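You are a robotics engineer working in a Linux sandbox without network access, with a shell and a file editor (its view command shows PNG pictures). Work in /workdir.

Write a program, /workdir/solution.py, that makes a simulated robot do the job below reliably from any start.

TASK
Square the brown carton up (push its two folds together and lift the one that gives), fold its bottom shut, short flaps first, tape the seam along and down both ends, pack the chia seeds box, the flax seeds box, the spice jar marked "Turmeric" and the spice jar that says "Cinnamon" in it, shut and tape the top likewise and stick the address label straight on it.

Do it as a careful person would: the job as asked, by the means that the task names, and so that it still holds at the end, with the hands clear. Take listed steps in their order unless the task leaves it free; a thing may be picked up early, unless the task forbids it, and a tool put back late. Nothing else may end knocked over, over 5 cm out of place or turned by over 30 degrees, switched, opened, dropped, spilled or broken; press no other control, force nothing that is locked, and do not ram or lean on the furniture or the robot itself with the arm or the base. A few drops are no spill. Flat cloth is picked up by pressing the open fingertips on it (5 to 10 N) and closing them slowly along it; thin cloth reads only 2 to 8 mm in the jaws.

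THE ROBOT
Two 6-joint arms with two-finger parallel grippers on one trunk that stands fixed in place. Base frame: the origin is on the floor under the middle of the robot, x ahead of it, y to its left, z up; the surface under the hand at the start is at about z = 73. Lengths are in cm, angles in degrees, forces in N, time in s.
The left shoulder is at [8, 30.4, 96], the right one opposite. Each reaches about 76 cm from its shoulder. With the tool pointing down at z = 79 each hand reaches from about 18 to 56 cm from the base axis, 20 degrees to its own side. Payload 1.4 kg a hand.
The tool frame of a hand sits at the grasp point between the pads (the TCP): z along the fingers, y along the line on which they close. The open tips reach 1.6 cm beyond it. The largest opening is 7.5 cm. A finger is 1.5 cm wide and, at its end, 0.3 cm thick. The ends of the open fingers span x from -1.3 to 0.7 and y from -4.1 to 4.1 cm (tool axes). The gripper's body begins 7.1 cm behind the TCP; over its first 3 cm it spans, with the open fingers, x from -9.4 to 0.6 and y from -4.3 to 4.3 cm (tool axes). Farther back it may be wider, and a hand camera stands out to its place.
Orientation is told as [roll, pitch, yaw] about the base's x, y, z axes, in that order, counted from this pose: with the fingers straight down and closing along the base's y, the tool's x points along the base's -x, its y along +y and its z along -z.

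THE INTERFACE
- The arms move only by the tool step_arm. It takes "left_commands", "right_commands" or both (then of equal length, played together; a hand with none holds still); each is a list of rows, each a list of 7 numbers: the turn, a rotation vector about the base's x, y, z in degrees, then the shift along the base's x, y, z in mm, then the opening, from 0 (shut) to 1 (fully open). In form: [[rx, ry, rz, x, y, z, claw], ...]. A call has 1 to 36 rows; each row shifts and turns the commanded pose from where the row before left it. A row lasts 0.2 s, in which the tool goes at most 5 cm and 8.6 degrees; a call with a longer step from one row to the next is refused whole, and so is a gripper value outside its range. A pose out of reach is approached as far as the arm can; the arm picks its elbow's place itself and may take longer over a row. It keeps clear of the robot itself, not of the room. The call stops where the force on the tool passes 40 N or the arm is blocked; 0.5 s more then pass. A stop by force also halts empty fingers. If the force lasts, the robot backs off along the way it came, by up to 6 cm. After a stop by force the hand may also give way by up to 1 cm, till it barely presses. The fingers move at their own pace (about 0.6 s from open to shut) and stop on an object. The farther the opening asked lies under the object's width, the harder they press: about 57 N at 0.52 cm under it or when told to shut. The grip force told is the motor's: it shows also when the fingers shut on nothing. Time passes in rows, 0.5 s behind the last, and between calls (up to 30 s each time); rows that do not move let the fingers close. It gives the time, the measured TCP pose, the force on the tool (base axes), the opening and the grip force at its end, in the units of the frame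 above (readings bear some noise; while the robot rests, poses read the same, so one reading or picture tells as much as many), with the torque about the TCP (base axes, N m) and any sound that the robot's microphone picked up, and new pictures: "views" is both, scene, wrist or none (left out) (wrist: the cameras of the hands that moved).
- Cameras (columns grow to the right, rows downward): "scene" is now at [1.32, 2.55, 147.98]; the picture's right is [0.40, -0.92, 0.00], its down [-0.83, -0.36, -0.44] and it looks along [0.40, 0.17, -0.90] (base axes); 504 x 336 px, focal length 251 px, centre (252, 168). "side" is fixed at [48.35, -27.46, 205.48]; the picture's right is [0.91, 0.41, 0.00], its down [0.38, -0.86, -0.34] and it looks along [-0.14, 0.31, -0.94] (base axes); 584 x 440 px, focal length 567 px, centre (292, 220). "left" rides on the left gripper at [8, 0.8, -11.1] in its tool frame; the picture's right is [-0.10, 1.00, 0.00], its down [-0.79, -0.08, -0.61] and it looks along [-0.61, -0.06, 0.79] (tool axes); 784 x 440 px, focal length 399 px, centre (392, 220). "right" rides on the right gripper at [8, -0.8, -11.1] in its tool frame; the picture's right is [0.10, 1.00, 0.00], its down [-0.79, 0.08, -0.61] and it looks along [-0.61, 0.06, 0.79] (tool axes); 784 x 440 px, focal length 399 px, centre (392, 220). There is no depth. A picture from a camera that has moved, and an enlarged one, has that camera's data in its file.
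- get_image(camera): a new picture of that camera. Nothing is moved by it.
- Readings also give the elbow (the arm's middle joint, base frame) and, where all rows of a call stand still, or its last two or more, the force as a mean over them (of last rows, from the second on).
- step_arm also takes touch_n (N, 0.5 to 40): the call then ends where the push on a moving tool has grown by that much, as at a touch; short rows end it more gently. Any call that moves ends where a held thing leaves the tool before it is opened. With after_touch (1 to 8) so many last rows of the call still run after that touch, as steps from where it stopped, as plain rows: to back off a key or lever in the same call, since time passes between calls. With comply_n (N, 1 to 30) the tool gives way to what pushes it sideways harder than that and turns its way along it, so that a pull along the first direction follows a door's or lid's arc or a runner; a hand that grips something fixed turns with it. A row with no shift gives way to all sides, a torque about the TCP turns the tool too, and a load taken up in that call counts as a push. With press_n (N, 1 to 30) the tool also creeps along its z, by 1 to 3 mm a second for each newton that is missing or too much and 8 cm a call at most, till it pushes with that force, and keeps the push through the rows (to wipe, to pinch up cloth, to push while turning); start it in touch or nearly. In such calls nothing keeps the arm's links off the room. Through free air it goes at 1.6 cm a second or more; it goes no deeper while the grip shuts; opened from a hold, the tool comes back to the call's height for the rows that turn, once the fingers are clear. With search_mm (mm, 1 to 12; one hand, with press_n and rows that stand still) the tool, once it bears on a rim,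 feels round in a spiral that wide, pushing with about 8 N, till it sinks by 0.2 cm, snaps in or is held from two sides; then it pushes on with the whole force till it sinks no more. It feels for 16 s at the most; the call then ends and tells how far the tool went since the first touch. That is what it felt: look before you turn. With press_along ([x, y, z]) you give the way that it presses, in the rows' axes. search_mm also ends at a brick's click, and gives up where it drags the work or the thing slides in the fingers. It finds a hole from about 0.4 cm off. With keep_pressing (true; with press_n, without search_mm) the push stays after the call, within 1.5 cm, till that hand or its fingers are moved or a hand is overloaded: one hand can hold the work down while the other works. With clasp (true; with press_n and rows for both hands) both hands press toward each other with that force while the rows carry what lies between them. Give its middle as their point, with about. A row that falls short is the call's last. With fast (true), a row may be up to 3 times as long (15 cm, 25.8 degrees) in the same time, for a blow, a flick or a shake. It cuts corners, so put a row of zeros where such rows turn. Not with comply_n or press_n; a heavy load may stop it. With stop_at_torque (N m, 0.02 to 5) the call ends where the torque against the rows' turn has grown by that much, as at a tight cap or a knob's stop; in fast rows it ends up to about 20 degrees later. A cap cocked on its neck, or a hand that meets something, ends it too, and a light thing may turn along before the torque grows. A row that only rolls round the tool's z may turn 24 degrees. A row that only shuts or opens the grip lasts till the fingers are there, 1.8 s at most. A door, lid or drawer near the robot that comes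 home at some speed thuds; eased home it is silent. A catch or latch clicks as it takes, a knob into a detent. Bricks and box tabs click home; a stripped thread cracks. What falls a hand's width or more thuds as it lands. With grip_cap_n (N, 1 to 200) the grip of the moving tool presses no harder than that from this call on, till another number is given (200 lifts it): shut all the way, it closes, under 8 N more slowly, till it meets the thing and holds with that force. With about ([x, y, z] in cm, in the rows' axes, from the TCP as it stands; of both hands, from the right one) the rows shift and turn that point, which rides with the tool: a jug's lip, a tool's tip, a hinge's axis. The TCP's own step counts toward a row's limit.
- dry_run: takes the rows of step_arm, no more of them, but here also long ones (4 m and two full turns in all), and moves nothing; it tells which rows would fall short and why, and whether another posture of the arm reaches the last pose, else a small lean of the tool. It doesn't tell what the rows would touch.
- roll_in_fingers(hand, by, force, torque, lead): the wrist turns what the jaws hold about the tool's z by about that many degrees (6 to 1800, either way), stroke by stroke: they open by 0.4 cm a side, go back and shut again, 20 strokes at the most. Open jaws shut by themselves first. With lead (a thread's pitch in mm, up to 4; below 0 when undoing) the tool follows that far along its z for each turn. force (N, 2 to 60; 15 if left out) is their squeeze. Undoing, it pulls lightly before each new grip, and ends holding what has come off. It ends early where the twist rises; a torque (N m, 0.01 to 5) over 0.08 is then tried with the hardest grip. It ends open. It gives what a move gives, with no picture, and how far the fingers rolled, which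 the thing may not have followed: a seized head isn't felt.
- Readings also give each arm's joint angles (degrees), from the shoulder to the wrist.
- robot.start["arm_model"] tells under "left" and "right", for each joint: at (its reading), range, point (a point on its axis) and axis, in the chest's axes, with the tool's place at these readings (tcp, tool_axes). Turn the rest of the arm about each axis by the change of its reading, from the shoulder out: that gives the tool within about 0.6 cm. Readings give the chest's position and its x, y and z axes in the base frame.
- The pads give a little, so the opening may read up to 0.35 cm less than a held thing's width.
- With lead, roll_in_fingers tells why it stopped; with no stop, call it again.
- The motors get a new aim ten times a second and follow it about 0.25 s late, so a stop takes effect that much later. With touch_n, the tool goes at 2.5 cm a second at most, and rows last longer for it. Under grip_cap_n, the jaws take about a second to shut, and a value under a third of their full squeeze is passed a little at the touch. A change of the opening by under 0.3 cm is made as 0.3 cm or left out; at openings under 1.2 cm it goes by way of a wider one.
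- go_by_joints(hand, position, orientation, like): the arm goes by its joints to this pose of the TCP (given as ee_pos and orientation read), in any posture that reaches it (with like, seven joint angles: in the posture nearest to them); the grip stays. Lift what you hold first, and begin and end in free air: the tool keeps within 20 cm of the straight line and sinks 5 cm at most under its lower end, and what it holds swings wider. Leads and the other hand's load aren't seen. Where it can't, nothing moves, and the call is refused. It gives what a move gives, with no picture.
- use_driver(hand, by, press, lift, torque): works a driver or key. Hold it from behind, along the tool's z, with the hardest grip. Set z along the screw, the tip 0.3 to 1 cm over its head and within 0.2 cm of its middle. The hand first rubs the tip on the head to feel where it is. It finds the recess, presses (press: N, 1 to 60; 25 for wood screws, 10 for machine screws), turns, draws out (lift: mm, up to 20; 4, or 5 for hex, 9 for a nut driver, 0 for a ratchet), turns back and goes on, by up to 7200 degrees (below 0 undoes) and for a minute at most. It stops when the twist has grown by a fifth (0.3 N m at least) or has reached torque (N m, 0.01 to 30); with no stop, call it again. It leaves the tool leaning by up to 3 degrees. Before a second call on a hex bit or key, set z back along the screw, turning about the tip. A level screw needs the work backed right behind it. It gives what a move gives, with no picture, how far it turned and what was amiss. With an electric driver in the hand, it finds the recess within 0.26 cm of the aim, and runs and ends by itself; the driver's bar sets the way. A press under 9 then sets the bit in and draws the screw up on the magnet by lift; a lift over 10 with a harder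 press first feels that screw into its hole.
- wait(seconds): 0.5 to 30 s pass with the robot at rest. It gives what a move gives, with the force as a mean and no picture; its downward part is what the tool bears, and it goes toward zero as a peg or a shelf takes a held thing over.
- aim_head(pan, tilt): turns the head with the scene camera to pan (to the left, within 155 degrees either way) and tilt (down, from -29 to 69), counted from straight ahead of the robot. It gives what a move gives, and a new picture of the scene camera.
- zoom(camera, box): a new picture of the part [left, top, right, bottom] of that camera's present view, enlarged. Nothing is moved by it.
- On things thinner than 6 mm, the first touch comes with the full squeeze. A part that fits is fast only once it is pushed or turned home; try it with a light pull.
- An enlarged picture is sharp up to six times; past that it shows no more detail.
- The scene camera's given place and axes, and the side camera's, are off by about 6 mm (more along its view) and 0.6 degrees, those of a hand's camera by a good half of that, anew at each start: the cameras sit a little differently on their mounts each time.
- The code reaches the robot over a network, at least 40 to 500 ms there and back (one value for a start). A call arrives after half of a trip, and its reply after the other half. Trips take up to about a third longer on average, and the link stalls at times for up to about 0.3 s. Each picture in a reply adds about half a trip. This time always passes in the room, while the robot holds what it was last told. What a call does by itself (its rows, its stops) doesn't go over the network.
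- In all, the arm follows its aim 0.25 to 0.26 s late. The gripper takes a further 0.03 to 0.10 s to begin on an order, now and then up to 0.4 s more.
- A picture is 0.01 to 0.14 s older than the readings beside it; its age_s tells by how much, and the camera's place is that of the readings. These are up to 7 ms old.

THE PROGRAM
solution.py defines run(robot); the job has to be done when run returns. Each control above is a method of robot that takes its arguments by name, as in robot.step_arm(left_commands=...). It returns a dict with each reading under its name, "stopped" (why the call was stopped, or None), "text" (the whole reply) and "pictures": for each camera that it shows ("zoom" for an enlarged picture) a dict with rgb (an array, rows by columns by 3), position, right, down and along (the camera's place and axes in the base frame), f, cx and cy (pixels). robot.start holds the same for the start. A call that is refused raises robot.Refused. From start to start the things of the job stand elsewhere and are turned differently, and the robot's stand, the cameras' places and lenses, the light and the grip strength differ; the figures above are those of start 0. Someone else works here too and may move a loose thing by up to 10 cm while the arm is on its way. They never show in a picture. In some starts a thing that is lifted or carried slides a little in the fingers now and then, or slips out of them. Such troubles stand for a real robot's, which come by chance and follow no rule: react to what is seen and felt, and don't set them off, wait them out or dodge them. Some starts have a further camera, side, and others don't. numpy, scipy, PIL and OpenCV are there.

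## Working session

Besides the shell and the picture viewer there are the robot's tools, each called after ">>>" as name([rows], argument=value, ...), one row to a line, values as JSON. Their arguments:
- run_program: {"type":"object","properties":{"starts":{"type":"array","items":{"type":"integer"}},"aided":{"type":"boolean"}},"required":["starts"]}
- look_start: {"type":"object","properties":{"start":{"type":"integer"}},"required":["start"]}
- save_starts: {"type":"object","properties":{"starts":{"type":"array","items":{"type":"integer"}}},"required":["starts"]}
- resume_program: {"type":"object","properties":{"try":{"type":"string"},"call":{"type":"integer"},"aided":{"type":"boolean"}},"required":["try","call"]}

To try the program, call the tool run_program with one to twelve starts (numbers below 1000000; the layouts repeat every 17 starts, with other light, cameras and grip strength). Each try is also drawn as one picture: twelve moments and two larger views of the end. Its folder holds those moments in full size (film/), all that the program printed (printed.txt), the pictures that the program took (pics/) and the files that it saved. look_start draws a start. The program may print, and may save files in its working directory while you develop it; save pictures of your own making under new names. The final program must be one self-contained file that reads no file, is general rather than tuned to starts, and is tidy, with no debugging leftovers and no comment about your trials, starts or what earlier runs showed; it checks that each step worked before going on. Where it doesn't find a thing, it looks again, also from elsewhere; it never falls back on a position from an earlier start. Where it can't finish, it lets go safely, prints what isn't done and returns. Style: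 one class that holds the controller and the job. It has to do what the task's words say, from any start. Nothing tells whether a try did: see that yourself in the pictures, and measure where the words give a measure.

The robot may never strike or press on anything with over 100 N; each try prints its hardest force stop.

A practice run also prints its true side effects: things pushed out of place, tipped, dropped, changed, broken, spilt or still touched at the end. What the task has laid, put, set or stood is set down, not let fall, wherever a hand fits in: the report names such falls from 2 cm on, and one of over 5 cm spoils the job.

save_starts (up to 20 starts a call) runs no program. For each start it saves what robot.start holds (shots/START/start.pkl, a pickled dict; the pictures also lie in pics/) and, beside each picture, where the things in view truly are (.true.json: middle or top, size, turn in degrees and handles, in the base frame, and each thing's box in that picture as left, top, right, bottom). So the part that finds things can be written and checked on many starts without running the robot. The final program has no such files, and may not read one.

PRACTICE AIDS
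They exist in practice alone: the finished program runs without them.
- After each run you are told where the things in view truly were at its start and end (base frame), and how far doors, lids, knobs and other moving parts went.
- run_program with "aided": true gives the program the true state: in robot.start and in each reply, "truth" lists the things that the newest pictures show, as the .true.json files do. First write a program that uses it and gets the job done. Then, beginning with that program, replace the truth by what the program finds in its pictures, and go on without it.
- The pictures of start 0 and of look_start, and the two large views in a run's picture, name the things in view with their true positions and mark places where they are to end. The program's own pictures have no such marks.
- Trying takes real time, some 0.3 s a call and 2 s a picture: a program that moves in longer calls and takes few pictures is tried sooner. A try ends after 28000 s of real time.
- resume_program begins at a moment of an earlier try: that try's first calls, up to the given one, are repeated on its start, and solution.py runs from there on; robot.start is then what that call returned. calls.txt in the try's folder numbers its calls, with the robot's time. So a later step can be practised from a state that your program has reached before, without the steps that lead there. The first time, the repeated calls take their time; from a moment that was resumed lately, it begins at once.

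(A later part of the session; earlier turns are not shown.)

>>> resume_program(try="010_start3", call=15, aided=true)

```text
start 3: the program ran to its end; ended at 40 s after 12 calls; force stops 0; side effects: kit carton is still touched; kit carton left is still touched; kit carton right is still touched; kit carton back is still touched; picture: runs/012_start3/film.png
truly, at the start (base frame, cm): brown carton middle [47.2, -14.4, 73.2], turned -86.0 degrees; chia seeds box middle [43.1, 16.8, 77.2], turned -76.0 degrees; brown carton inside top [43.0, -14.6, 79.8], turned -86.0 degrees; flax seeds box middle [45.0, 6.3, 77.2], turned -85.0 degrees; spice jar middle [34.7, 15.1, 77.0], turned -70.0 degrees; spice jar middle [36.6, 4.7, 77.0], turned -88.0 degrees; address label middle [53.9, 13.5, 81.0], turned -80.0 degrees; lid middle [34.7, 15.1, 79.9], turned -70.0 degrees; lid middle [36.6, 4.7, 79.9], turned -88.0 degrees; brown carton left bottom flap middle [39.3, -12.3, 73.8], turned to 0.0 degrees (shut 90.0, open 0.0); brown carton front bottom flap middle [39.1, -14.9, 73.2], turned to 0.0 degrees (shut 90.0, open 0.0); parcel parts tray middle [47.9, 12.4, 73.4], turned -80.0 degrees; brown carton left wall middle [47.1, -11.9, 73.8], turned to 2.0 degrees (shut 90.0, open 0.0); brown carton back bottom flap middle [39.9, -27.8, 74.0], turned to 0.0 degrees (shut 90.0, open 0.0); label feeder middle [57.7, 14.1, 77.2], turned -80.0 degrees; brown carton back wall middle [48.0, -27.3, 74.0], turned to 178.0 degrees (shut 90.0, open 0.0)
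truly, at the end (base frame, cm): brown carton middle [47.3, -13.6, 73.4], turned -87.0 degrees; chia seeds box middle [43.1, 16.8, 77.2], turned -76.0 degrees; brown carton inside top [43.1, -13.6, 80.1], turned -87.0 degrees; flax seeds box middle [45.0, 6.3, 77.2], turned -85.0 degrees; spice jar middle [34.7, 15.1, 77.0], turned -70.0 degrees; spice jar middle [36.6, 4.7, 77.0], turned -88.0 degrees; address label middle [53.9, 13.5, 81.0], turned -80.0 degrees; brown carton right wall middle [48.2, -29.0, 74.0], turned to 2.0 degrees (shut 90.0, open 0.0); brown carton left wall middle [47.1, -11.0, 74.0], turned to 2.0 degrees (shut 90.0, open 0.0); brown carton back wall middle [48.0, -26.5, 74.6], turned to 178.0 degrees (shut 90.0, open 0.0); brown carton left bottom flap middle [39.4, -11.5, 74.0], turned to 0.0 degrees (shut 90.0, open 0.0); brown carton right bottom flap middle [40.4, -29.5, 74.0], turned to -0.0 degrees (shut 90.0, open 0.0); brown carton left top flap middle [54.9, -10.6, 74.0], turned to 0.0 degrees (shut 90.0, open 0.0); brown carton back bottom flap middle [39.9, -27.0, 74.6], turned to 0.0 degrees (shut 90.0, open 0.0); brown carton front bottom flap middle [39.2, -14.0, 73.4], turned to 0.0 degrees (shut 90.0, open 0.0); brown carton back top flap middle [56.1, -26.0, 74.6], turned to 0.0 degrees (shut 90.0, open 0.0)
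truly, parts that move: brown carton left bottom flap turns from 90 (shut) to 0 (open) degrees: 0 at the start, 0 to 0 on the way, 0 at the end; brown carton front bottom flap turns from 90 (shut) to 0 (open) degrees: 0 at the start, 0 to 0 on the way, 0 at the end; brown carton left wall turns from 90 (shut) to 0 (open) degrees: 2 at the start, 2 to 2 on the way, 2 at the end; brown carton back bottom flap turns from 90 (shut) to 0 (open) degrees: 0 at the start, 0 to 0 on the way, 0 at the end; brown carton back wall turns from 90 (shut) to 0 (open) degrees: 178 at the start, 178 to 178 on the way, 178 at the end; brown carton right wall turns from 90 (shut) to 0 (open) degrees: 2 at the start, 2 to 2 on the way, 2 at the end; brown carton right bottom flap turns from 90 (shut) to 0 (open) degrees: -0 at the start, -0 to -0 on the way, -0 at the end; brown carton left top flap turns from 90 (shut) to 0 (open) degrees: 0 at the start, 0 to 0 on the way, 0 at the end
[17] push 4 |l p 45.9 -4.2 74.4 dp -0.2 0.4 0.0 dR 1 F -1.3 5.7 4.0 w 0.0 |r p 48.4 -35.6 74.6 dp -0.1 0.6 -0.0 dR 2 F 1.8 -3.7 0.0 w 0.0
[18] push 8 |l p 45.9 -4.3 74.4 dp -0.1 0.3 0.1 dR 1 F -1.0 8.1 2.8 w 0.0 |r p 48.3 -35.5 74.9 dp -0.1 0.8 -0.0 dR 2 F 0.7 -7.1 -0.7 w 0.0
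[19] push 12 |l p 45.9 -4.5 74.5 dp -0.2 0.1 0.1 dR 1 F -1.1 12.9 4.7 w 0.0 |r p 48.3 -35.4 75.1 dp -0.1 0.9 0.1 dR 2 F 0.6 -10.8 0.1 w 0.0
       C=[47.2, -13.6, 73.3] yaw -87.0 tilt 1 backB=0 backT=0 backW=178 frontB=0 leftB=0 leftT=0 leftW=2 rightB=-0 rightW=2
[22] push 16 |l p 45.9 -4.6 74.5 dp -0.2 0.0 0.2 dR 0 F -1.7 16.9 5.1 w 0.0 |r p 48.4 -35.3 75.2 dp -0.1 1.0 0.2 dR 3 F 0.0 -14.2 0.3 w 0.0
       C=[47.3, -13.6, 73.3] yaw -87.0 tilt 1 backB=0 backT=0 backW=178 frontB=0 leftB=0 leftT=0 leftW=2 rightB=-0 rightW=2
[24] push 20 |l p 45.9 -4.8 74.6 dp -0.2 -0.2 0.3 dR 0 F -1.6 18.9 5.4 w 0.0 |r p 48.4 -35.1 75.3 dp -0.0 1.1 0.3 dR 3 F 1.4 -17.5 -0.5 w 0.0
       C=[47.3, -13.6, 73.4] yaw -87.0 tilt 1 backB=0 backT=0 backW=178 frontB=0 leftB=0 leftT=0 leftW=2 rightB=-0 rightW=2
[26] push 25 |l p 45.9 -4.9 74.7 dp -0.2 -0.3 0.3 dR 0 F -2.4 23.9 5.6 w 0.0 |r p 48.4 -35.0 75.4 dp -0.0 1.3 0.5 dR 3 F 1.3 -22.2 0.7 w 0.0
       C=[47.3, -13.6, 73.4] yaw -87.0 tilt 1 backB=0 backT=0 backW=178 frontB=0 leftB=0 leftT=0 leftW=2 rightB=-0 rightW=2
```

```bash
cd /workdir && cat lib.py && cat mk && cat last && ls exp runs
```

```text
import numpy as np, json, math, re
from scipy.spatial.transform import Rotation as Ro
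np.set_printoptions(precision=2,suppress=True,linewidth=160)
DOWN=np.diag([-1.,1.,-1.])
X,Y,Z=np.eye(3)
def unit(v):
    v=np.asarray(v,float); return v/np.linalg.norm(v)
def rot(axis,deg): return Ro.from_rotvec(unit(axis)*math.radians(deg)).as_matrix()
def rpy(o): return Ro.from_euler('xyz',o,degrees=True).as_matrix()@DOWN
def torpy(R): return Ro.from_matrix(R@DOWN).as_euler('xyz',degrees=True)
def frame(z,x=None,y=None):
    z=unit(z)
    if x is not None:
        x=np.asarray(x,float); x=unit(x-z*(x@z)); y=np.cross(z,x)
    else:
        y=np.asarray(y,float); y=unit(y-z*(y@z)); x=np.cross(y,z)
    return np.c_[x,y,z]
LO=np.array([-148,-88,2,-88,2,-118.]);HI=np.array([173,118,175,88,178,118.])
def ik(h,p,R):
    """joint angles (6) and the margin to the limits in degrees; None where out of reach"""
    sg=1 if h=='left' else -1
    w5=np.asarray(p,float)-16.63*R[:,2]-4.4*R[:,0]-np.array([6,30*sg,96.])
    az=math.atan2(w5[1],w5[0]); e=np.array([math.cos(az),math.sin(az),0]); n=np.cross(Z,e)
    z=R[:,2]; d=z-n*(z@n)
    if np.linalg.norm(d)<1e-6: return None,-99
    d=unit(d); w4=w5-7.4*d; r=w4@e-2; hz=w4[2]
    L1,L2=26.4,math.hypot(24.5,6); D=math.hypot(r,hz)
    if D>L1+L2-1e-6 or D<2: return None,-(D-L1-L2)*5-10
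    a=math.acos((L1*L1+D*D-L2*L2)/(2*L1*D)); up=math.atan2(hz,r)+a
    el=np.array([L1*math.cos(up),L1*math.sin(up)]); fo=math.atan2(hz-el[1],r-el[0])-math.atan2(6,24.5)
    q2=90-math.degrees(up); q3=90-math.degrees(fo)-q2
    q4=(math.degrees(fo-math.atan2(d[2],d@e))+180)%360-180
    side=math.degrees(math.asin(np.clip(z@n,-1,1)))
    x0=np.cross(n,d); y0=np.cross(z,x0)
    roll=math.degrees(math.atan2(R[:,0]@y0,R[:,0]@x0))
    q=np.array([-sg*math.degrees(az),q2,q3,q4,90+sg*side,-sg*roll])
    return q,float(min((q-LO).min(),(HI-q).min(),(L1+L2-D)*10))
def px(p,P):
    d=np.asarray(P,float)-p['position']; z=d@p['along']
    return np.stack([p['cx']+p['f']*(d@p['right'])/z, p['cy']+p['f']*(d@p['down'])/z],-1)
PT=np.array([[6,0,91.91],[8,0,96],[8,0,122.4],[32.5,0,128.4],[39.9,0,128.4],[43.43,0,128.4]]); Q0=np.array([0,0,90,0,90,0.])
def chain(h,q):
    sg=1 if h=='left' else -1
    A=np.array([[0,0,-sg],[0,1,0],[0,1,0],[0,1,0],[0,0,sg],[-sg,0,0.]]); P=PT+[0,30*sg,0]
    R=np.eye(3);t=np.zeros(3); ax=[];pt=[]; Rs=Ro.from_rotvec(A*(q-Q0)[:,None],degrees=True).as_matrix()
    for i in range(6):
        ax.append(R@A[i]); pt.append(R@P[i]+t); t=t+R@(P[i]-Rs[i]@P[i]); R=R@Rs[i]
    return R@np.array([56.53,30*sg,124.])+t, R@np.array([[0,0,1],[0,1,0],[-1,0,0.]]),np.array(ax),np.array(pt)
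def grav(h,q):
    p,R,ax,pt=chain(h,q)
    ms=[(1,(pt[1]+pt[2])/2,1.47),(2,(pt[2]+pt[3])/2,.98),(3,(pt[3]+pt[4])/2,.47),(4,pt[4],.4),(5,p-10*R[:,2]-3.5*R[:,0],.7)]
    return np.array([sum(ax[j]@np.cross(c-pt[j],[0,0,-9.81*m])/100 for k,c,m in ms if k>=j) for j in range(6)])
CAL={'left':dict(off=np.array([-0.37,1.91,2.41,-0.42,-1.38,-2.58]),g=np.array([0,-.03,-.44,.59,-.1,0]),base=np.array([.43,.25,.77])),
     'right':dict(off=np.array([-.41,-.75,.11,-3.73,-1.92,2.02]),g=np.array([0,.05,.02,.07,.1,0]),base=np.array([-1.27,-.24,.07]))}
KP=np.array([80,80,80,10,10,10.])
STATE=None
class Bot:
    def __init__(s,robot):
        s.r=robot; s.last=robot.start; s.cmd={}; s.grip={}; s.n=0; s.cal=CAL; s.states={}; s.mem={}; s.ff={h:np.zeros(6) for h in CAL}; s.log=[]
        for h in('left','right'):
            s.cmd[h]=s.pose(h); s.grip[h]=min(1,s.last[h+'_gripper_width']/7.49)
        if STATE:
            s.n=STATE['n']; s.grip=STATE['grip']; s.cmd={h:(np.array(v[0]),np.array(v[1])) for h,v in STATE['cmd'].items()}; s.mem=STATE['mem']; s.ff={h:np.array(v) for h,v in STATE.get('ff',s.ff).items()}
    def save(s):
        s.states[s.n]=dict(n=s.n,ff={h:v.tolist() for h,v in s.ff.items()},grip=dict(s.grip),cmd={h:[v[0].tolist(),v[1].tolist()] for h,v in s.cmd.items()},mem=json.loads(json.dumps(s.mem,default=lambda a:a.tolist())))
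        json.dump(s.states,open('states.json','w'))
    def totrue(s,h,p,R):
        q=ik(h,p,R)[0]; c=s.cal[h]
        if q is None: q=np.delete(s.last[h+'_joint angles'],2)
        p,R=chain(h,q+c['off']+c['g']*grav(h,q))[:2]; return p+c['base'],R
    def joints(s,h,p,R):
        c=s.cal[h]; q=ik(h,p-c['base'],R)[0]
        if q is None: return None,-99
        q=q-c['off']; q=q-c['g']*grav(h,q); return q,min((q-LO).min(),(HI-q).min())
    def toread(s,h,p,R,F=None):
        q,m=s.joints(h,p,R)
        if m>=0 and F is not None and np.any(F):
            P,_,ax,pt=chain(h,q); q=q+np.degrees((np.cross(ax,P-pt)@F[:3]/100+ax@F[3:])/KP); m=min((q-LO).min(),(HI-q).min())
        if m<0: raise Exception(f'unreachable {h} {p} z={R[:,2]} x={R[:,0]} {q}')
        return chain(h,q)[:2]
    def pose(s,h): return s.totrue(h,np.array(s.last[h+'_ee_pos'],float), rpy(s.last[h+'_orientation']))
    def force(s,h): return np.array(s.last[h+'_contact_force'])
    def call(s,name,**k):
        s.save(); r=getattr(s.r,name)(**k); s.n+=1
        if 'left_ee_pos' in r: s.last=r
        if 'truth' in r: s.tr=r['truth']
        return r
    def show(s,tag='',hands=('left','right')):
        s.save(); t=f"[{s.n}] {tag}"
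        f=lambda v:' '.join('%.1f'%x for x in v)
        for h in hands:
            p,R=s.pose(h); c,C=s.cmd[h]
            s.log.append(dict(h=h,qc=ik(h,*s.toread(h,c,C,s.ff[h]))[0].tolist(),q=ik(h,s.last[h+'_ee_pos'],rpy(s.last[h+'_orientation']))[0].tolist(),F=s.last[h+'_contact_force'],T=s.last[h+'_ft_torque'])); json.dump(s.log,open('log.json','w'))
            t+=f" |{h[0]} p {f(p)} dp {f(p-c)} dR {np.degrees(Ro.from_matrix(R@C.T).magnitude()):.0f} F {f(s.force(h))} w {s.last[h+'_gripper_width']}"
        if s.last['stopped']: t+=' STOP '+str(s.last['stopped']).replace('the force on the tool changed by as much as was asked; the commanded pose now lies on the row\'s line, as far along as the tool got','touch')
        for l in s.last['text'].split('\n'):
            if not l.startswith(('left_','right_','clock','chest','head','left joints','right joints','stopped')): t+=' // '+l
        print(t)
    def path(s,paths,fstep=2.5,step=3.,turn=7.,grip=None,hold=0,**k):
        """paths: hand -> list of (p,R), equal lengths"""
        cur={h:(*s.cmd[h],s.ff[h]) for h in paths}; trace={h:[] for h in paths}; first=dict(cur)
        if grip: s.grip.update(grip)
        for i in range(len(next(iter(paths.values())))):
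            n=1; to={}
            for h in paths:
                w=paths[h][i]; F=cur[h][2] if len(w)<3 or w[2] is None else np.r_[w[2],np.zeros(6-len(w[2]))]
                to[h]=(np.array(w[0],float),w[1],F); rv=Ro.from_matrix(w[1]@cur[h][1].T).as_rotvec(degrees=True); dF=np.linalg.norm((F-cur[h][2])*[1,1,1,4,4,4])
                n=max(n,math.ceil(np.linalg.norm(w[0]-cur[h][0])/step+dF/fstep-1e-6),math.ceil(np.linalg.norm(rv)/turn+dF/5-1e-6))
            for h in paths:
                (a,A,f),(p,R,F)=cur[h],to[h]; rv=Ro.from_matrix(R@A.T).as_rotvec(degrees=True)
                trace[h]+=[(a+(p-a)*t,Ro.from_rotvec(rv*t,degrees=True).as_matrix()@A,f+(F-f)*t) for t in np.arange(1,n+1)/n]
                cur[h]=to[h]
        rows={}
        for h in paths:
            trace[h]+=[cur[h]]*hold; rd=[s.toread(h,*t) for t in [first[h]]+trace[h]]
            rows[h]=[[*map(float,Ro.from_matrix(b[1]@a[1].T).as_rotvec(degrees=True).round(5)),*map(float,((b[0]-a[0])*10).round(4)),float(s.grip[h])] for a,b in zip(rd,rd[1:])]
        N=len(next(iter(rows.values()))); views=k.pop('views',None)
        for a in range(0,N,36):
            kk=dict(k)
            if views and a+36>=N: kk['views']=views
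            r=s.call('step_arm',**{h+'_commands':rows[h][a:a+36] for h in paths},**kk)
            short=r['stopped'] or 'out of reach' in r['text'] or 'press_n' in k
            m=re.search(r'row (\d+)',str(r['stopped']))
            for h in paths:
                if m and 'on the row' in r['stopped']:
                    i=a+int(m[1])-1; A=trace[h][i-1] if i else s.cmd[h]; B=trace[h][i]; d=B[0]-A[0]
                    s.cmd[h]=(A[0]+d*((s.pose(h)[0]-A[0])@d)/(d@d+1e-9),B[1])
                elif short: s.cmd[h]=s.pose(h); s.ff[h]=np.zeros(6)
                else: t=trace[h][min(N,a+36)-1]; s.cmd[h]=t[:2]; s.ff[h]=t[2]
            if short: break
        return r
    def go(s,h,p=None,R=None,g=None,F=None,**k):
        p=s.cmd[h][0] if p is None else np.array(p,float); R=s.cmd[h][1] if R is None else R
        return s.path({h:[(p,R,F)]},grip=None if g is None else {h:g},**k)
    def by(s,h,d,**k): return s.go(h,s.cmd[h][0]+d,**k)
    def jump(s,h,p,R):
        a,A=s.toread(h,np.array(p,float),R)
        r=s.call('go_by_joints',hand=h,position=[float(v) for v in a],orientation=[float(v) for v in torpy(A)])
        s.cmd[h]=(np.array(p,float),R); return r
    def zoom(s,cam,pic,P,half):
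        u,v=px(pic,P); H,W=pic['rgb'].shape[:2]; hv=half*H/W
        u=np.clip(u,half,W-half); v=np.clip(v,hv,H-hv)
        return s.call('zoom',camera=cam,box=[int(u-half),int(v-hv),int(u+half),int(v+hv)])['pictures']['zoom']
    def snap(s,P,half=85,cam='scene'):
        if not hasattr(s,'pic'): s.pic={}
        if cam not in s.pic: s.pic[cam]=s.call('get_image',camera=cam)['pictures'][cam]
        return s.zoom(cam,s.pic[cam],P,half)
    def truth(s,name): return [t for t in s.tr if t['name']==name]
    def carton(s):
        print('      ',' '.join((t['name'][13:].replace('bottom','B').replace('top','T').replace(' flap','').replace(' wall','W').replace(' ','')+'=%.0f'%t['now'] if 'now' in t else f"C={t['centre']} yaw {t['yaw']} tilt {t['tilt']}") for t in sorted(s.tr,key=lambda t:t['name']) if t['name'].startswith('brown') and 'inside' not in t['name']))
CAMP={'left':np.array([8,.8,-11.1]),'right':np.array([8,-.8,-11.1])}
CAMA={'left':unit([-.61,-.06,.79]),'right':unit([-.61,.06,.79])}
def lookpose(h,target,along,up,dist,lift=12):
    """tool pose whose camera sees target from dist, lift degrees above the picture's centre"""
    a=rot(Y,lift)@CAMA[h]
    R=frame(along,x=up)@frame(a,x=X).T
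    return np.array(target,float)-unit(along)*dist-R@CAMP[h],R
#!/usr/bin/env python3
"""mk file.py [run_dir call]: builds solution.py, with the saved state of that call"""
import sys,json,py_compile
s=open('/workdir/lib.py').read()
if len(sys.argv)>2:
    st=json.load(open(f'/workdir/runs/{sys.argv[2]}/states.json'))[sys.argv[3]]
    s=s.replace('STATE=None','STATE='+repr(st))
open('/workdir/solution.py','w').write(s+open(sys.argv[1]).read()); py_compile.compile('/workdir/solution.py',doraise=True)
#!/bin/sh
# montage of the last run's pictures: last pattern cols scale
cd /workdir; R=$(ls -dt runs/* | head -1); rm -f view/a.png; python3 tools/mont.py view/a.png ${2:-4} ${3:-.8} $(ls $R/pics/*${1:-zoom}*.png); echo $R
exp:
e1.py
e2.py
e3.py
e4.py
e5.py

runs:
002_start3
003_start3
004_start3
005_start11
006_start14
007_start20
007_start3
008_start3
009_start3
010_start3
011_start3
012_start3
```

```bash
cd /workdir && cat exp/e4.py exp/e5.py; cat shots/3/pics/*scene.true.json | head -c 5000
```

```text
def run(robot):
    b=Bot(robot); b.call('aim_head',pan=-15,tilt=58)
    c=np.array([47.2,-14.4,73]); ya=math.radians(-86.3); e=np.array([math.cos(ya),math.sin(ya),0]); n=np.cross(Z,e)
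    L=c-9*e; Rr=c+22*e; mid=c+6*e+[0,0,5]
    RL=frame(unit(.1*e+.35*n-.9*Z),y=-e); RR=frame(unit(-.1*e+.1*n-.9*Z),y=-e)
    tipL=lambda P,R: P-R@np.array([0,0,1.6])
    b.path({'left':[(tipL(L-1.2*e+12*Z,RL),RL)],'right':[(tipL(Rr+.7*e+12*Z,RR),RR)]},grip={'left':0,'right':0})
    b.path({'left':[(tipL(L-1.2*e+2*Z,RL),RL)],'right':[(tipL(Rr+.7*e+2*Z,RR),RR)]},step=2,hold=2); b.show('above')
    for h in ('left','right'):
        for d in (1.5,.5,.5,.5,.5):
            b.by(h,-d*Z,step=.5,hold=2); b.show('down',[h])
        p=b.cmd[h][0].copy(); p[2]=b.pose(h)[0][2]+.1
        b.go(h,p,hold=3); b.show('up',[h])
    b.snap(mid)
    for k in range(4):
        b.path({'left':[(b.cmd['left'][0]+.4*e,RL)],'right':[(b.cmd['right'][0]-.5*e,RR)]},step=.2,hold=2); b.show('push')
    b.snap(mid); b.carton()
    P0=b.cmd['right'][0]
    for th in (5,10,20,35,50,60):
        t=math.radians(th)
        b.go('right',P0-13*(1-math.cos(t))*e+13*math.sin(t)*Z*(1 if th<30 else .85),step=.5,hold=2); b.show(f'arc {th}')
        if th in (10,35,60): b.snap(mid); b.carton()
def run(robot):
    b=Bot(robot); b.tr=[]
    c=np.array([47.2,-14.4,73]); ya=math.radians(-86.3); e=np.array([math.cos(ya),math.sin(ya),0]); n=np.cross(Z,e)
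    L=c-9*e; Rr=c+22*e; mid=c+6*e+[0,0,5]
    pl,RL=b.cmd['left']; pr,RR=b.cmd['right']; pl=pl+.8*e-.1*Z; pr=pr-1.0*e
    R2=frame(unit(.27*e+.3*n-.9*Z),y=-e); pl=pl+1.6*RL[:,2]-1.6*R2[:,2]; RL=R2
    b.go('left',pl-.8*e,RL,F=-2*Z)
    for F in (4,8,12,16,20,25):
        b.path({'left':[(pl,RL,F*e-4*Z)],'right':[(pr+.3*Z*(F>4),RR,-F*e+F*.1*Z)]},hold=3); b.show(f'push {F}')
        if F>10: b.snap(mid); b.carton()
        if b.pose('right')[0][2]>77: break
{"time_s": 0.0, "things": [{"name": "brown carton", "centre": [47.2, -14.4, 73.2], "size": [18.0, 9.6, 0.4], "yaw": -86.0, "tilt": 0, "foot_top_z": [73.0, 73.3]}, {"name": "chia seeds box", "centre": [43.1, 16.8, 77.2], "size": [5.6, 3.6, 7.4], "yaw": -76.0, "tilt": 0, "foot_top_z": [73.5, 80.9], "box": [192, 162, 213, 185]}, {"name": "brown carton inside", "top": [43.0, -14.6, 79.8], "size": [16.8, 11.8], "yaw": -86.0}, {"name": "flax seeds box", "centre": [45.0, 6.3, 77.2], "size": [5.6, 3.6, 7.4], "yaw": -85.0, "tilt": 0, "foot_top_z": [73.5, 80.9], "box": [227, 158, 245, 180]}, {"name": "spice jar", "centre": [34.7, 15.1, 77.0], "size": [4.3, 4.3, 7.0], "yaw": -70.0, "tilt": 0, "foot_top_z": [73.5, 80.5], "box": [198, 194, 214, 209]}, {"name": "spice jar", "centre": [36.6, 4.7, 77.0], "size": [4.3, 4.3, 7.0], "yaw": -88.0, "tilt": 0, "foot_top_z": [73.5, 80.5], "box": [233, 190, 247, 204]}, {"name": "address label", "centre": [53.9, 13.5, 81.0], "size": [5.8, 9.0, 0.0], "yaw": -80.0, "tilt": 0, "foot_top_z": [80.9, 81.1], "box": [206, 127, 226, 152]}, {"name": "lid", "centre": [34.7, 15.1, 79.9], "size": [3.9, 3.9, 1.8], "yaw": -70.0, "tilt": 0, "foot_top_z": [79.0, 80.8], "box": [197, 187, 211, 201]}, {"name": "lid", "centre": [36.6, 4.7, 79.9], "size": [3.9, 3.9, 1.8], "yaw": -88.0, "tilt": 0, "foot_top_z": [79.0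, 80.8], "box": [233, 182, 246, 196]}, {"name": "brown carton left bottom flap", "centre": [39.3, -12.3, 73.8], "handles": [[37.0, -14.6, 73.9]], "moves": "turns", "axis": [0.06, -1.0, 0.03], "pivot": [42.7, -12.1, 73.8], "now": 0.0, "shut_open": [90.0, 0.0], "box": [274, 181, 316, 202]}, {"name": "brown carton front bottom flap", "centre": [39.1, -14.9, 73.2], "handles": [[36.5, -12.1, 73.2]], "moves": "turns", "axis": [-0.06, 1.0, 0.0], "pivot": [42.4, -14.7, 73.2], "now": 0.0, "shut_open": [90.0, 0.0], "box": [274, 183, 331, 203]}, {"name": "parcel parts tray", "centre": [47.9, 12.4, 73.4], "size": [24.0, 35.0, 0.9], "yaw": -80.0, "tilt": 0, "foot_top_z": [73.0, 73.9], "box": [183, 124, 263, 221]}, {"name": "brown carton left wall", "centre": [47.1, -11.9, 73.8], "moves": "turns", "axis": [-1.0, -0.06, 0.0], "pivot": [47.5, -18.4, 73.8], "now": 2.0, "shut_open": [90.0, 0.0], "box": [271, 158, 313, 183]}, {"name": "brown carton back bottom flap", "centre": [39.9, -27.8, 74.0], "handles": [[37.6, -30.9, 74.0]], "moves": "turns", "axis": [0.06, -1.0, 0.0], "pivot": [43.2, -27.6, 74.0], "now": 0.0, "shut_open": [90.0, 0.0], "box": [314, 180, 373, 201]}, {"name": "label feeder", "centre": [57.7, 14.1, 77.2], "size": [12.0, 11.8, 7.5], "yaw": -80.0, "tilt": 0, "foot_top_z": [73.5, 81.0], "box": [196, 116, 235, 157]}, {"name": "brown carton back wall", "centre": [48.0, -27.3, 74.0], "moves": "turns", "axis": [-1.0, -0.06, 0.0], "pivot": [48.6, -36.3, 73.8], "now": 178.0, "shut_open": [90.0, 0.0], "box": [311, 155, 369, 183]}]}
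```

View /workdir/start0/pics/000_side.png

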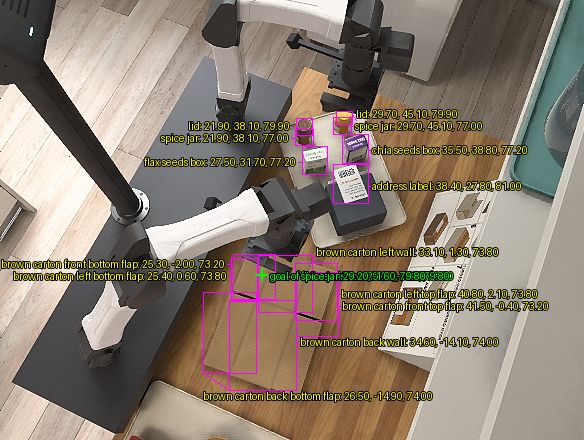

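```bash
cd /workdir && ls runs/012_start3 runs/012_start3/pics view; cat runs/012_start3/printed.txt; cat runs/011_start3/printed.txt; python3 -c "
import json,glob
for f in sorted(glob.glob('shots/3/pics/*.true.json')):
    print(f)
    for t in json.load(open(f))['things']:
        if 'brown' in t['name']: print('  ',{k:v for k,v in t.items() if k!='box'})
"
```

```text
runs/012_start3:
calls.txt
film
film.png
log.json
pics
printed.txt
solution.py
states.json

runs/012_start3/pics:
026_scene.json
026_scene.png
027_zoom.json
027_zoom.png
029_zoom.json
029_zoom.png
031_zoom.json
031_zoom.png
034_zoom.json
034_zoom.png

view:
a.png
b.png
[17] push 4 |l p 45.9 -4.2 74.4 dp -0.2 0.4 0.0 dR 1 F -1.3 5.7 4.0 w 0.0 |r p 48.4 -35.6 74.6 dp -0.1 0.6 -0.0 dR 2 F 1.8 -3.7 0.0 w 0.0
[18] push 8 |l p 45.9 -4.3 74.4 dp -0.1 0.3 0.1 dR 1 F -1.0 8.1 2.8 w 0.0 |r p 48.3 -35.5 74.9 dp -0.1 0.8 -0.0 dR 2 F 0.7 -7.1 -0.7 w 0.0
[19] push 12 |l p 45.9 -4.5 74.5 dp -0.2 0.1 0.1 dR 1 F -1.1 12.9 4.7 w 0.0 |r p 48.3 -35.4 75.1 dp -0.1 0.9 0.1 dR 2 F 0.6 -10.8 0.1 w 0.0
       C=[47.2, -13.6, 73.3] yaw -87.0 tilt 1 backB=0 backT=0 backW=178 frontB=0 leftB=0 leftT=0 leftW=2 rightB=-0 rightW=2
[22] push 16 |l p 45.9 -4.6 74.5 dp -0.2 0.0 0.2 dR 0 F -1.7 16.9 5.1 w 0.0 |r p 48.4 -35.3 75.2 dp -0.1 1.0 0.2 dR 3 F 0.0 -14.2 0.3 w 0.0
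       C=[47.3, -13.6, 73.3] yaw -87.0 tilt 1 backB=0 backT=0 backW=178 frontB=0 leftB=0 leftT=0 leftW=2 rightB=-0 rightW=2
[24] push 20 |l p 45.9 -4.8 74.6 dp -0.2 -0.2 0.3 dR 0 F -1.6 18.9 5.4 w 0.0 |r p 48.4 -35.1 75.3 dp -0.0 1.1 0.3 dR 3 F 1.4 -17.5 -0.5 w 0.0
       C=[47.3, -13.6, 73.4] yaw -87.0 tilt 1 backB=0 backT=0 backW=178 frontB=0 leftB=0 leftT=0 leftW=2 rightB=-0 rightW=2
[26] push 25 |l p 45.9 -4.9 74.7 dp -0.2 -0.3 0.3 dR 0 F -2.4 23.9 5.6 w 0.0 |r p 48.4 -35.0 75.4 dp -0.0 1.3 0.5 dR 3 F 1.3 -22.2 0.7 w 0.0
       C=[47.3, -13.6, 73.4] yaw -87.0 tilt 1 backB=0 backT=0 backW=178 frontB=0 leftB=0 leftT=0 leftW=2 rightB=-0 rightW=2
[16] push 4 |l p 45.9 -5.1 74.6 dp -0.1 -0.2 0.3 dR 1 F -1.8 5.0 1.2 w 0.0 |r p 48.5 -36.3 74.7 dp 0.1 -0.0 0.0 dR 1 F 1.7 -4.5 1.3 w 0.0
[17] push 8 |l p 45.9 -5.3 74.7 dp -0.1 -0.4 0.3 dR 1 F 0.9 5.6 3.2 w 0.0 |r p 48.5 -36.1 74.7 dp 0.0 0.1 -0.2 dR 1 F 1.5 -8.6 0.0 w 0.0
[18] push 12 |l p 45.9 -5.4 74.7 dp -0.1 -0.5 0.4 dR 1 F -1.8 12.0 2.4 w 0.0 |r p 48.5 -36.0 74.7 dp 0.0 0.2 -0.2 dR 1 F 1.7 -12.5 -0.2 w 0.0
       C=[47.3, -14.3, 73.2] yaw -87.0 tilt 0 backB=0 backT=0 backW=178 frontB=0 frontT=0 leftB=0 leftT=0 leftW=2
[21] push 16 |l p 45.9 -5.5 74.8 dp -0.1 -0.7 0.4 dR 1 F 0.1 13.5 3.1 w 0.0 |r p 48.5 -35.9 74.9 dp 0.1 0.3 -0.1 dR 1 F 0.9 -15.6 0.5 w 0.0
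       C=[47.3, -14.3, 73.2] yaw -86.0 tilt 0 backB=0 backT=0 backW=178 frontB=0 frontT=0 leftB=0 leftT=0 leftW=2
[23] push 20 |l p 45.9 -5.7 74.9 dp -0.1 -0.8 0.5 dR 2 F -3.5 19.8 2.3 w 0.0 |r p 48.5 -35.8 74.9 dp 0.1 0.5 -0.1 dR 2 F 2.3 -19.0 -0.7 w 0.0
       C=[47.3, -14.3, 73.2] yaw -86.0 tilt 0 backB=0 backT=0 backW=178 frontB=0 frontT=0 leftB=0 leftT=0 leftW=2
shots/3/pics/000_left.true.json
   {'name': 'brown carton', 'centre': [47.2, -14.4, 73.2], 'size': [18.0, 9.6, 0.4], 'yaw': -86.0, 'tilt': 0, 'foot_top_z': [73.0, 73.3]}
   {'name': 'brown carton inside', 'top': [43.0, -14.6, 79.8], 'size': [16.8, 11.8], 'yaw': -86.0}
   {'name': 'brown carton left bottom flap', 'centre': [39.3, -12.3, 73.8], 'handles': [[37.0, -14.6, 73.9]], 'moves': 'turns', 'axis': [0.06, -1.0, 0.03], 'pivot': [42.7, -12.1, 73.8], 'now': 0.0, 'shut_open': [90.0, 0.0]}
   {'name': 'brown carton front bottom flap', 'centre': [39.1, -14.9, 73.2], 'handles': [[36.5, -12.1, 73.2]], 'moves': 'turns', 'axis': [-0.06, 1.0, 0.0], 'pivot': [42.4, -14.7, 73.2], 'now': 0.0, 'shut_open': [90.0, 0.0]}
   {'name': 'brown carton left wall', 'centre': [47.1, -11.9, 73.8], 'moves': 'turns', 'axis': [-1.0, -0.06, 0.0], 'pivot': [47.5, -18.4, 73.8], 'now': 2.0, 'shut_open': [90.0, 0.0]}
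   {'name': 'brown carton back bottom flap', 'centre': [39.9, -27.8, 74.0], 'handles': [[37.6, -30.9, 74.0]], 'moves': 'turns', 'axis': [0.06, -1.0, 0.0], 'pivot': [43.2, -27.6, 74.0], 'now': 0.0, 'shut_open': [90.0, 0.0]}
   {'name': 'brown carton back wall', 'centre': [48.0, -27.3, 74.0], 'moves': 'turns', 'axis': [-1.0, -0.06, 0.0], 'pivot': [48.6, -36.3, 73.8], 'now': 178.0, 'shut_open': [90.0, 0.0]}
shots/3/pics/000_right.true.json
   {'name': 'brown carton', 'centre': [47.2, -14.4, 73.2], 'size': [18.0, 9.6, 0.4], 'yaw': -86.0, 'tilt': 0, 'foot_top_z': [73.0, 73.3]}
   {'name': 'brown carton inside', 'top': [43.0, -14.6, 79.8], 'size': [16.8, 11.8], 'yaw': -86.0}
   {'name': 'brown carton left bottom flap', 'centre': [39.3, -12.3, 73.8], 'handles': [[37.0, -14.6, 73.9]], 'moves': 'turns', 'axis': [0.06, -1.0, 0.03], 'pivot': [42.7, -12.1, 73.8], 'now': 0.0, 'shut_open': [90.0, 0.0]}
   {'name': 'brown carton front bottom flap', 'centre': [39.1, -14.9, 73.2], 'handles': [[36.5, -12.1, 73.2]], 'moves': 'turns', 'axis': [-0.06, 1.0, 0.0], 'pivot': [42.4, -14.7, 73.2], 'now': 0.0, 'shut_open': [90.0, 0.0]}
   {'name': 'brown carton left wall', 'centre': [47.1, -11.9, 73.8], 'moves': 'turns', 'axis': [-1.0, -0.06, 0.0], 'pivot': [47.5, -18.4, 73.8], 'now': 2.0, 'shut_open': [90.0, 0.0]}
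   {'name': 'brown carton back bottom flap', 'centre': [39.9, -27.8, 74.0], 'handles': [[37.6, -30.9, 74.0]], 'moves': 'turns', 'axis': [0.06, -1.0, 0.0], 'pivot': [43.2, -27.6, 74.0], 'now': 0.0, 'shut_open': [90.0, 0.0]}
   {'name': 'brown carton back wall', 'centre': [48.0, -27.3, 74.0], 'moves': 'turns', 'axis': [-1.0, -0.06, 0.0], 'pivot': [48.6, -36.3, 73.8], 'now': 178.0, 'shut_open': [90.0, 0.0]}
shots/3/pics/000_scene.true.json
   {'name': 'brown carton', 'centre': [47.2, -14.4, 73.2], 'size': [18.0, 9.6, 0.4], 'yaw': -86.0, 'tilt': 0, 'foot_top_z': [73.0, 73.3]}
   {'name': 'brown carton inside', 'top': [43.0, -14.6, 79.8], 'size': [16.8, 11.8], 'yaw': -86.0}
   {'name': 'brown carton left bottom flap', 'centre': [39.3, -12.3, 73.8], 'handles': [[37.0, -14.6, 73.9]], 'moves': 'turns', 'axis': [0.06, -1.0, 0.03], 'pivot': [42.7, -12.1, 73.8], 'now': 0.0, 'shut_open': [90.0, 0.0]}
   {'name': 'brown carton front bottom flap', 'centre': [39.1, -14.9, 73.2], 'handles': [[36.5, -12.1, 73.2]], 'moves': 'turns', 'axis': [-0.06, 1.0, 0.0], 'pivot': [42.4, -14.7, 73.2], 'now': 0.0, 'shut_open': [90.0, 0.0]}
   {'name': 'brown carton left wall', 'centre': [47.1, -11.9, 73.8], 'moves': 'turns', 'axis': [-1.0, -0.06, 0.0], 'pivot': [47.5, -18.4, 73.8], 'now': 2.0, 'shut_open': [90.0, 0.0]}
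   {'name': 'brown carton back bottom flap', 'centre': [39.9, -27.8, 74.0], 'handles': [[37.6, -30.9, 74.0]], 'moves': 'turns', 'axis': [0.06, -1.0, 0.0], 'pivot': [43.2, -27.6, 74.0], 'now': 0.0, 'shut_open': [90.0, 0.0]}
   {'name': 'brown carton back wall', 'centre': [48.0, -27.3, 74.0], 'moves': 'turns', 'axis': [-1.0, -0.06, 0.0], 'pivot': [48.6, -36.3, 73.8], 'now': 178.0, 'shut_open': [90.0, 0.0]}
shots/3/pics/000_side.true.json
   {'name': 'brown carton', 'centre': [47.2, -14.4, 73.2], 'size': [18.0, 9.6, 0.4], 'yaw': -86.0, 'tilt': 0, 'foot_top_z': [73.0, 73.3]}
   {'name': 'brown carton inside', 'top': [43.0, -14.6, 79.8], 'size': [16.8, 11.8], 'yaw': -86.0}
   {'name': 'brown carton left bottom flap', 'centre': [39.3, -12.3, 73.8], 'handles': [[37.0, -14.6, 73.9]], 'moves': 'turns', 'axis': [0.06, -1.0, 0.03], 'pivot': [42.7, -12.1, 73.8], 'now': 0.0, 'shut_open': [90.0, 0.0]}
   {'name': 'brown carton front bottom flap', 'centre': [39.1, -14.9, 73.2], 'handles': [[36.5, -12.1, 73.2]], 'moves': 'turns', 'axis': [-0.06, 1.0, 0.0], 'pivot': [42.4, -14.7, 73.2], 'now': 0.0, 'shut_open': [90.0, 0.0]}
   {'name': 'brown carton left wall', 'centre': [47.1, -11.9, 73.8], 'moves': 'turns', 'axis': [-1.0, -0.06, 0.0], 'pivot': [47.5, -18.4, 73.8], 'now': 2.0, 'shut_open': [90.0, 0.0]}
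   {'name': 'brown carton back bottom flap', 'centre': [39.9, -27.8, 74.0], 'handles': [[37.6, -30.9, 74.0]], 'moves': 'turns', 'axis': [0.06, -1.0, 0.0], 'pivot': [43.2, -27.6, 74.0], 'now': 0.0, 'shut_open': [90.0, 0.0]}
   {'name': 'brown carton back wall', 'centre': [48.0, -27.3, 74.0], 'moves': 'turns', 'axis': [-1.0, -0.06, 0.0], 'pivot': [48.6, -36.3, 73.8], 'now': 178.0, 'shut_open': [90.0, 0.0]}
```

```bash
cd /workdir && ls runs/0*/pics | head -150 | tr '\n' ' '; cat tools/mont.py; ./last zoom 2 1.3
```

```text
runs/002_start3/pics: 000_left.json 000_left.png 000_right.json 000_right.png 000_scene.json 000_scene.png 000_side.json 000_side.png 002_scene.json 002_scene.png 003_zoom.json 003_zoom.png 004_zoom.json 004_zoom.png 005_zoom.json 005_zoom.png 006_zoom.json 006_zoom.png 007_zoom.json 007_zoom.png 008_right.json 008_right.png 009_right.json 009_right.png  runs/003_start3/pics: 000_left.json 000_left.png 000_right.json 000_right.png 000_scene.json 000_scene.png 000_side.json 000_side.png  runs/004_start3/pics: 000_left.json 000_left.png 000_right.json 000_right.png 000_scene.json 000_scene.png 000_side.json 000_side.png 005_scene.json 005_scene.png 006_zoom.json 006_zoom.png 007_scene.json 007_scene.png 009_zoom.json 009_zoom.png 010_zoom.json 010_zoom.png 013_right.json 013_right.png 014_right.json 014_right.png 015_right.json 015_right.png 017_right.json 017_right.png  runs/005_start11/pics: 000_left.json 000_left.png 000_right.json 000_right.png 000_scene.json 000_scene.png 000_side.json 000_side.png 001_side.json 001_side.png  runs/006_start14/pics: 000_left.json 000_left.png 000_right.json 000_right.png 000_scene.json 000_scene.png 000_side.json 000_side.png 001_side.json 001_side.png 002_zoom.json 002_zoom.png 003_zoom.json 003_zoom.png 004_right.json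 004_right.png 006_right.json 006_right.png 007_zoom.json 007_zoom.png 010_right.json 010_right.png 011_zoom.json 011_zoom.png 013_right.json 013_right.png 014_zoom.json 014_zoom.png 016_right.json 016_right.png 017_zoom.json 017_zoom.png  runs/007_start20/pics: 000_left.json 000_left.png 000_right.json 000_right.png 000_scene.json 000_scene.png 000_side.json 000_side.png 003_scene.json 003_scene.png 004_zoom.json 004_zoom.png 005_zoom.json 005_zoom.png 006_zoom.json 006_zoom.png 010_right.json 010_right.png 013_right.json 013_right.png 017_right.json 017_right.png 020_right.json 020_right.png 024_right.json 024_right.png 027_right.json 027_right.png 031_right.json 031_right.png 034_right.json 034_right.png 038_right.json 038_right.png 042_right.json 042_right.png 045_right.json 045_right.png 049_right.json import sys
from PIL import Image, ImageDraw
def montage(files, out, cols, scale=1.0, labels=None):
    ims=[Image.open(f).convert('RGB') for f in files]
    ims=[i.resize((int(i.width*scale),int(i.height*scale)), Image.LANCZOS) for i in ims]
    w=max(i.width for i in ims); h=max(i.height for i in ims)
    rows=(len(ims)+cols-1)//cols
    M=Image.new('RGB',(w*cols,h*rows))
    for k,i in enumerate(ims):
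        d=ImageDraw.Draw(i); t=labels[k] if labels else '/'.join(files[k].split('/')[-3:]).replace('/pics','')
        d.rectangle([0,0,6*len(t)+4,12],fill=(0,0,0)); d.text((2,0),t,fill=(255,255,0))
        M.paste(i,((k%cols)*w,(k//cols)*h))
    M.save(out)
if __name__=='__main__':
    montage(sys.argv[4:], sys.argv[1], int(sys.argv[2]), float(sys.argv[3]))
runs/012_start3
```

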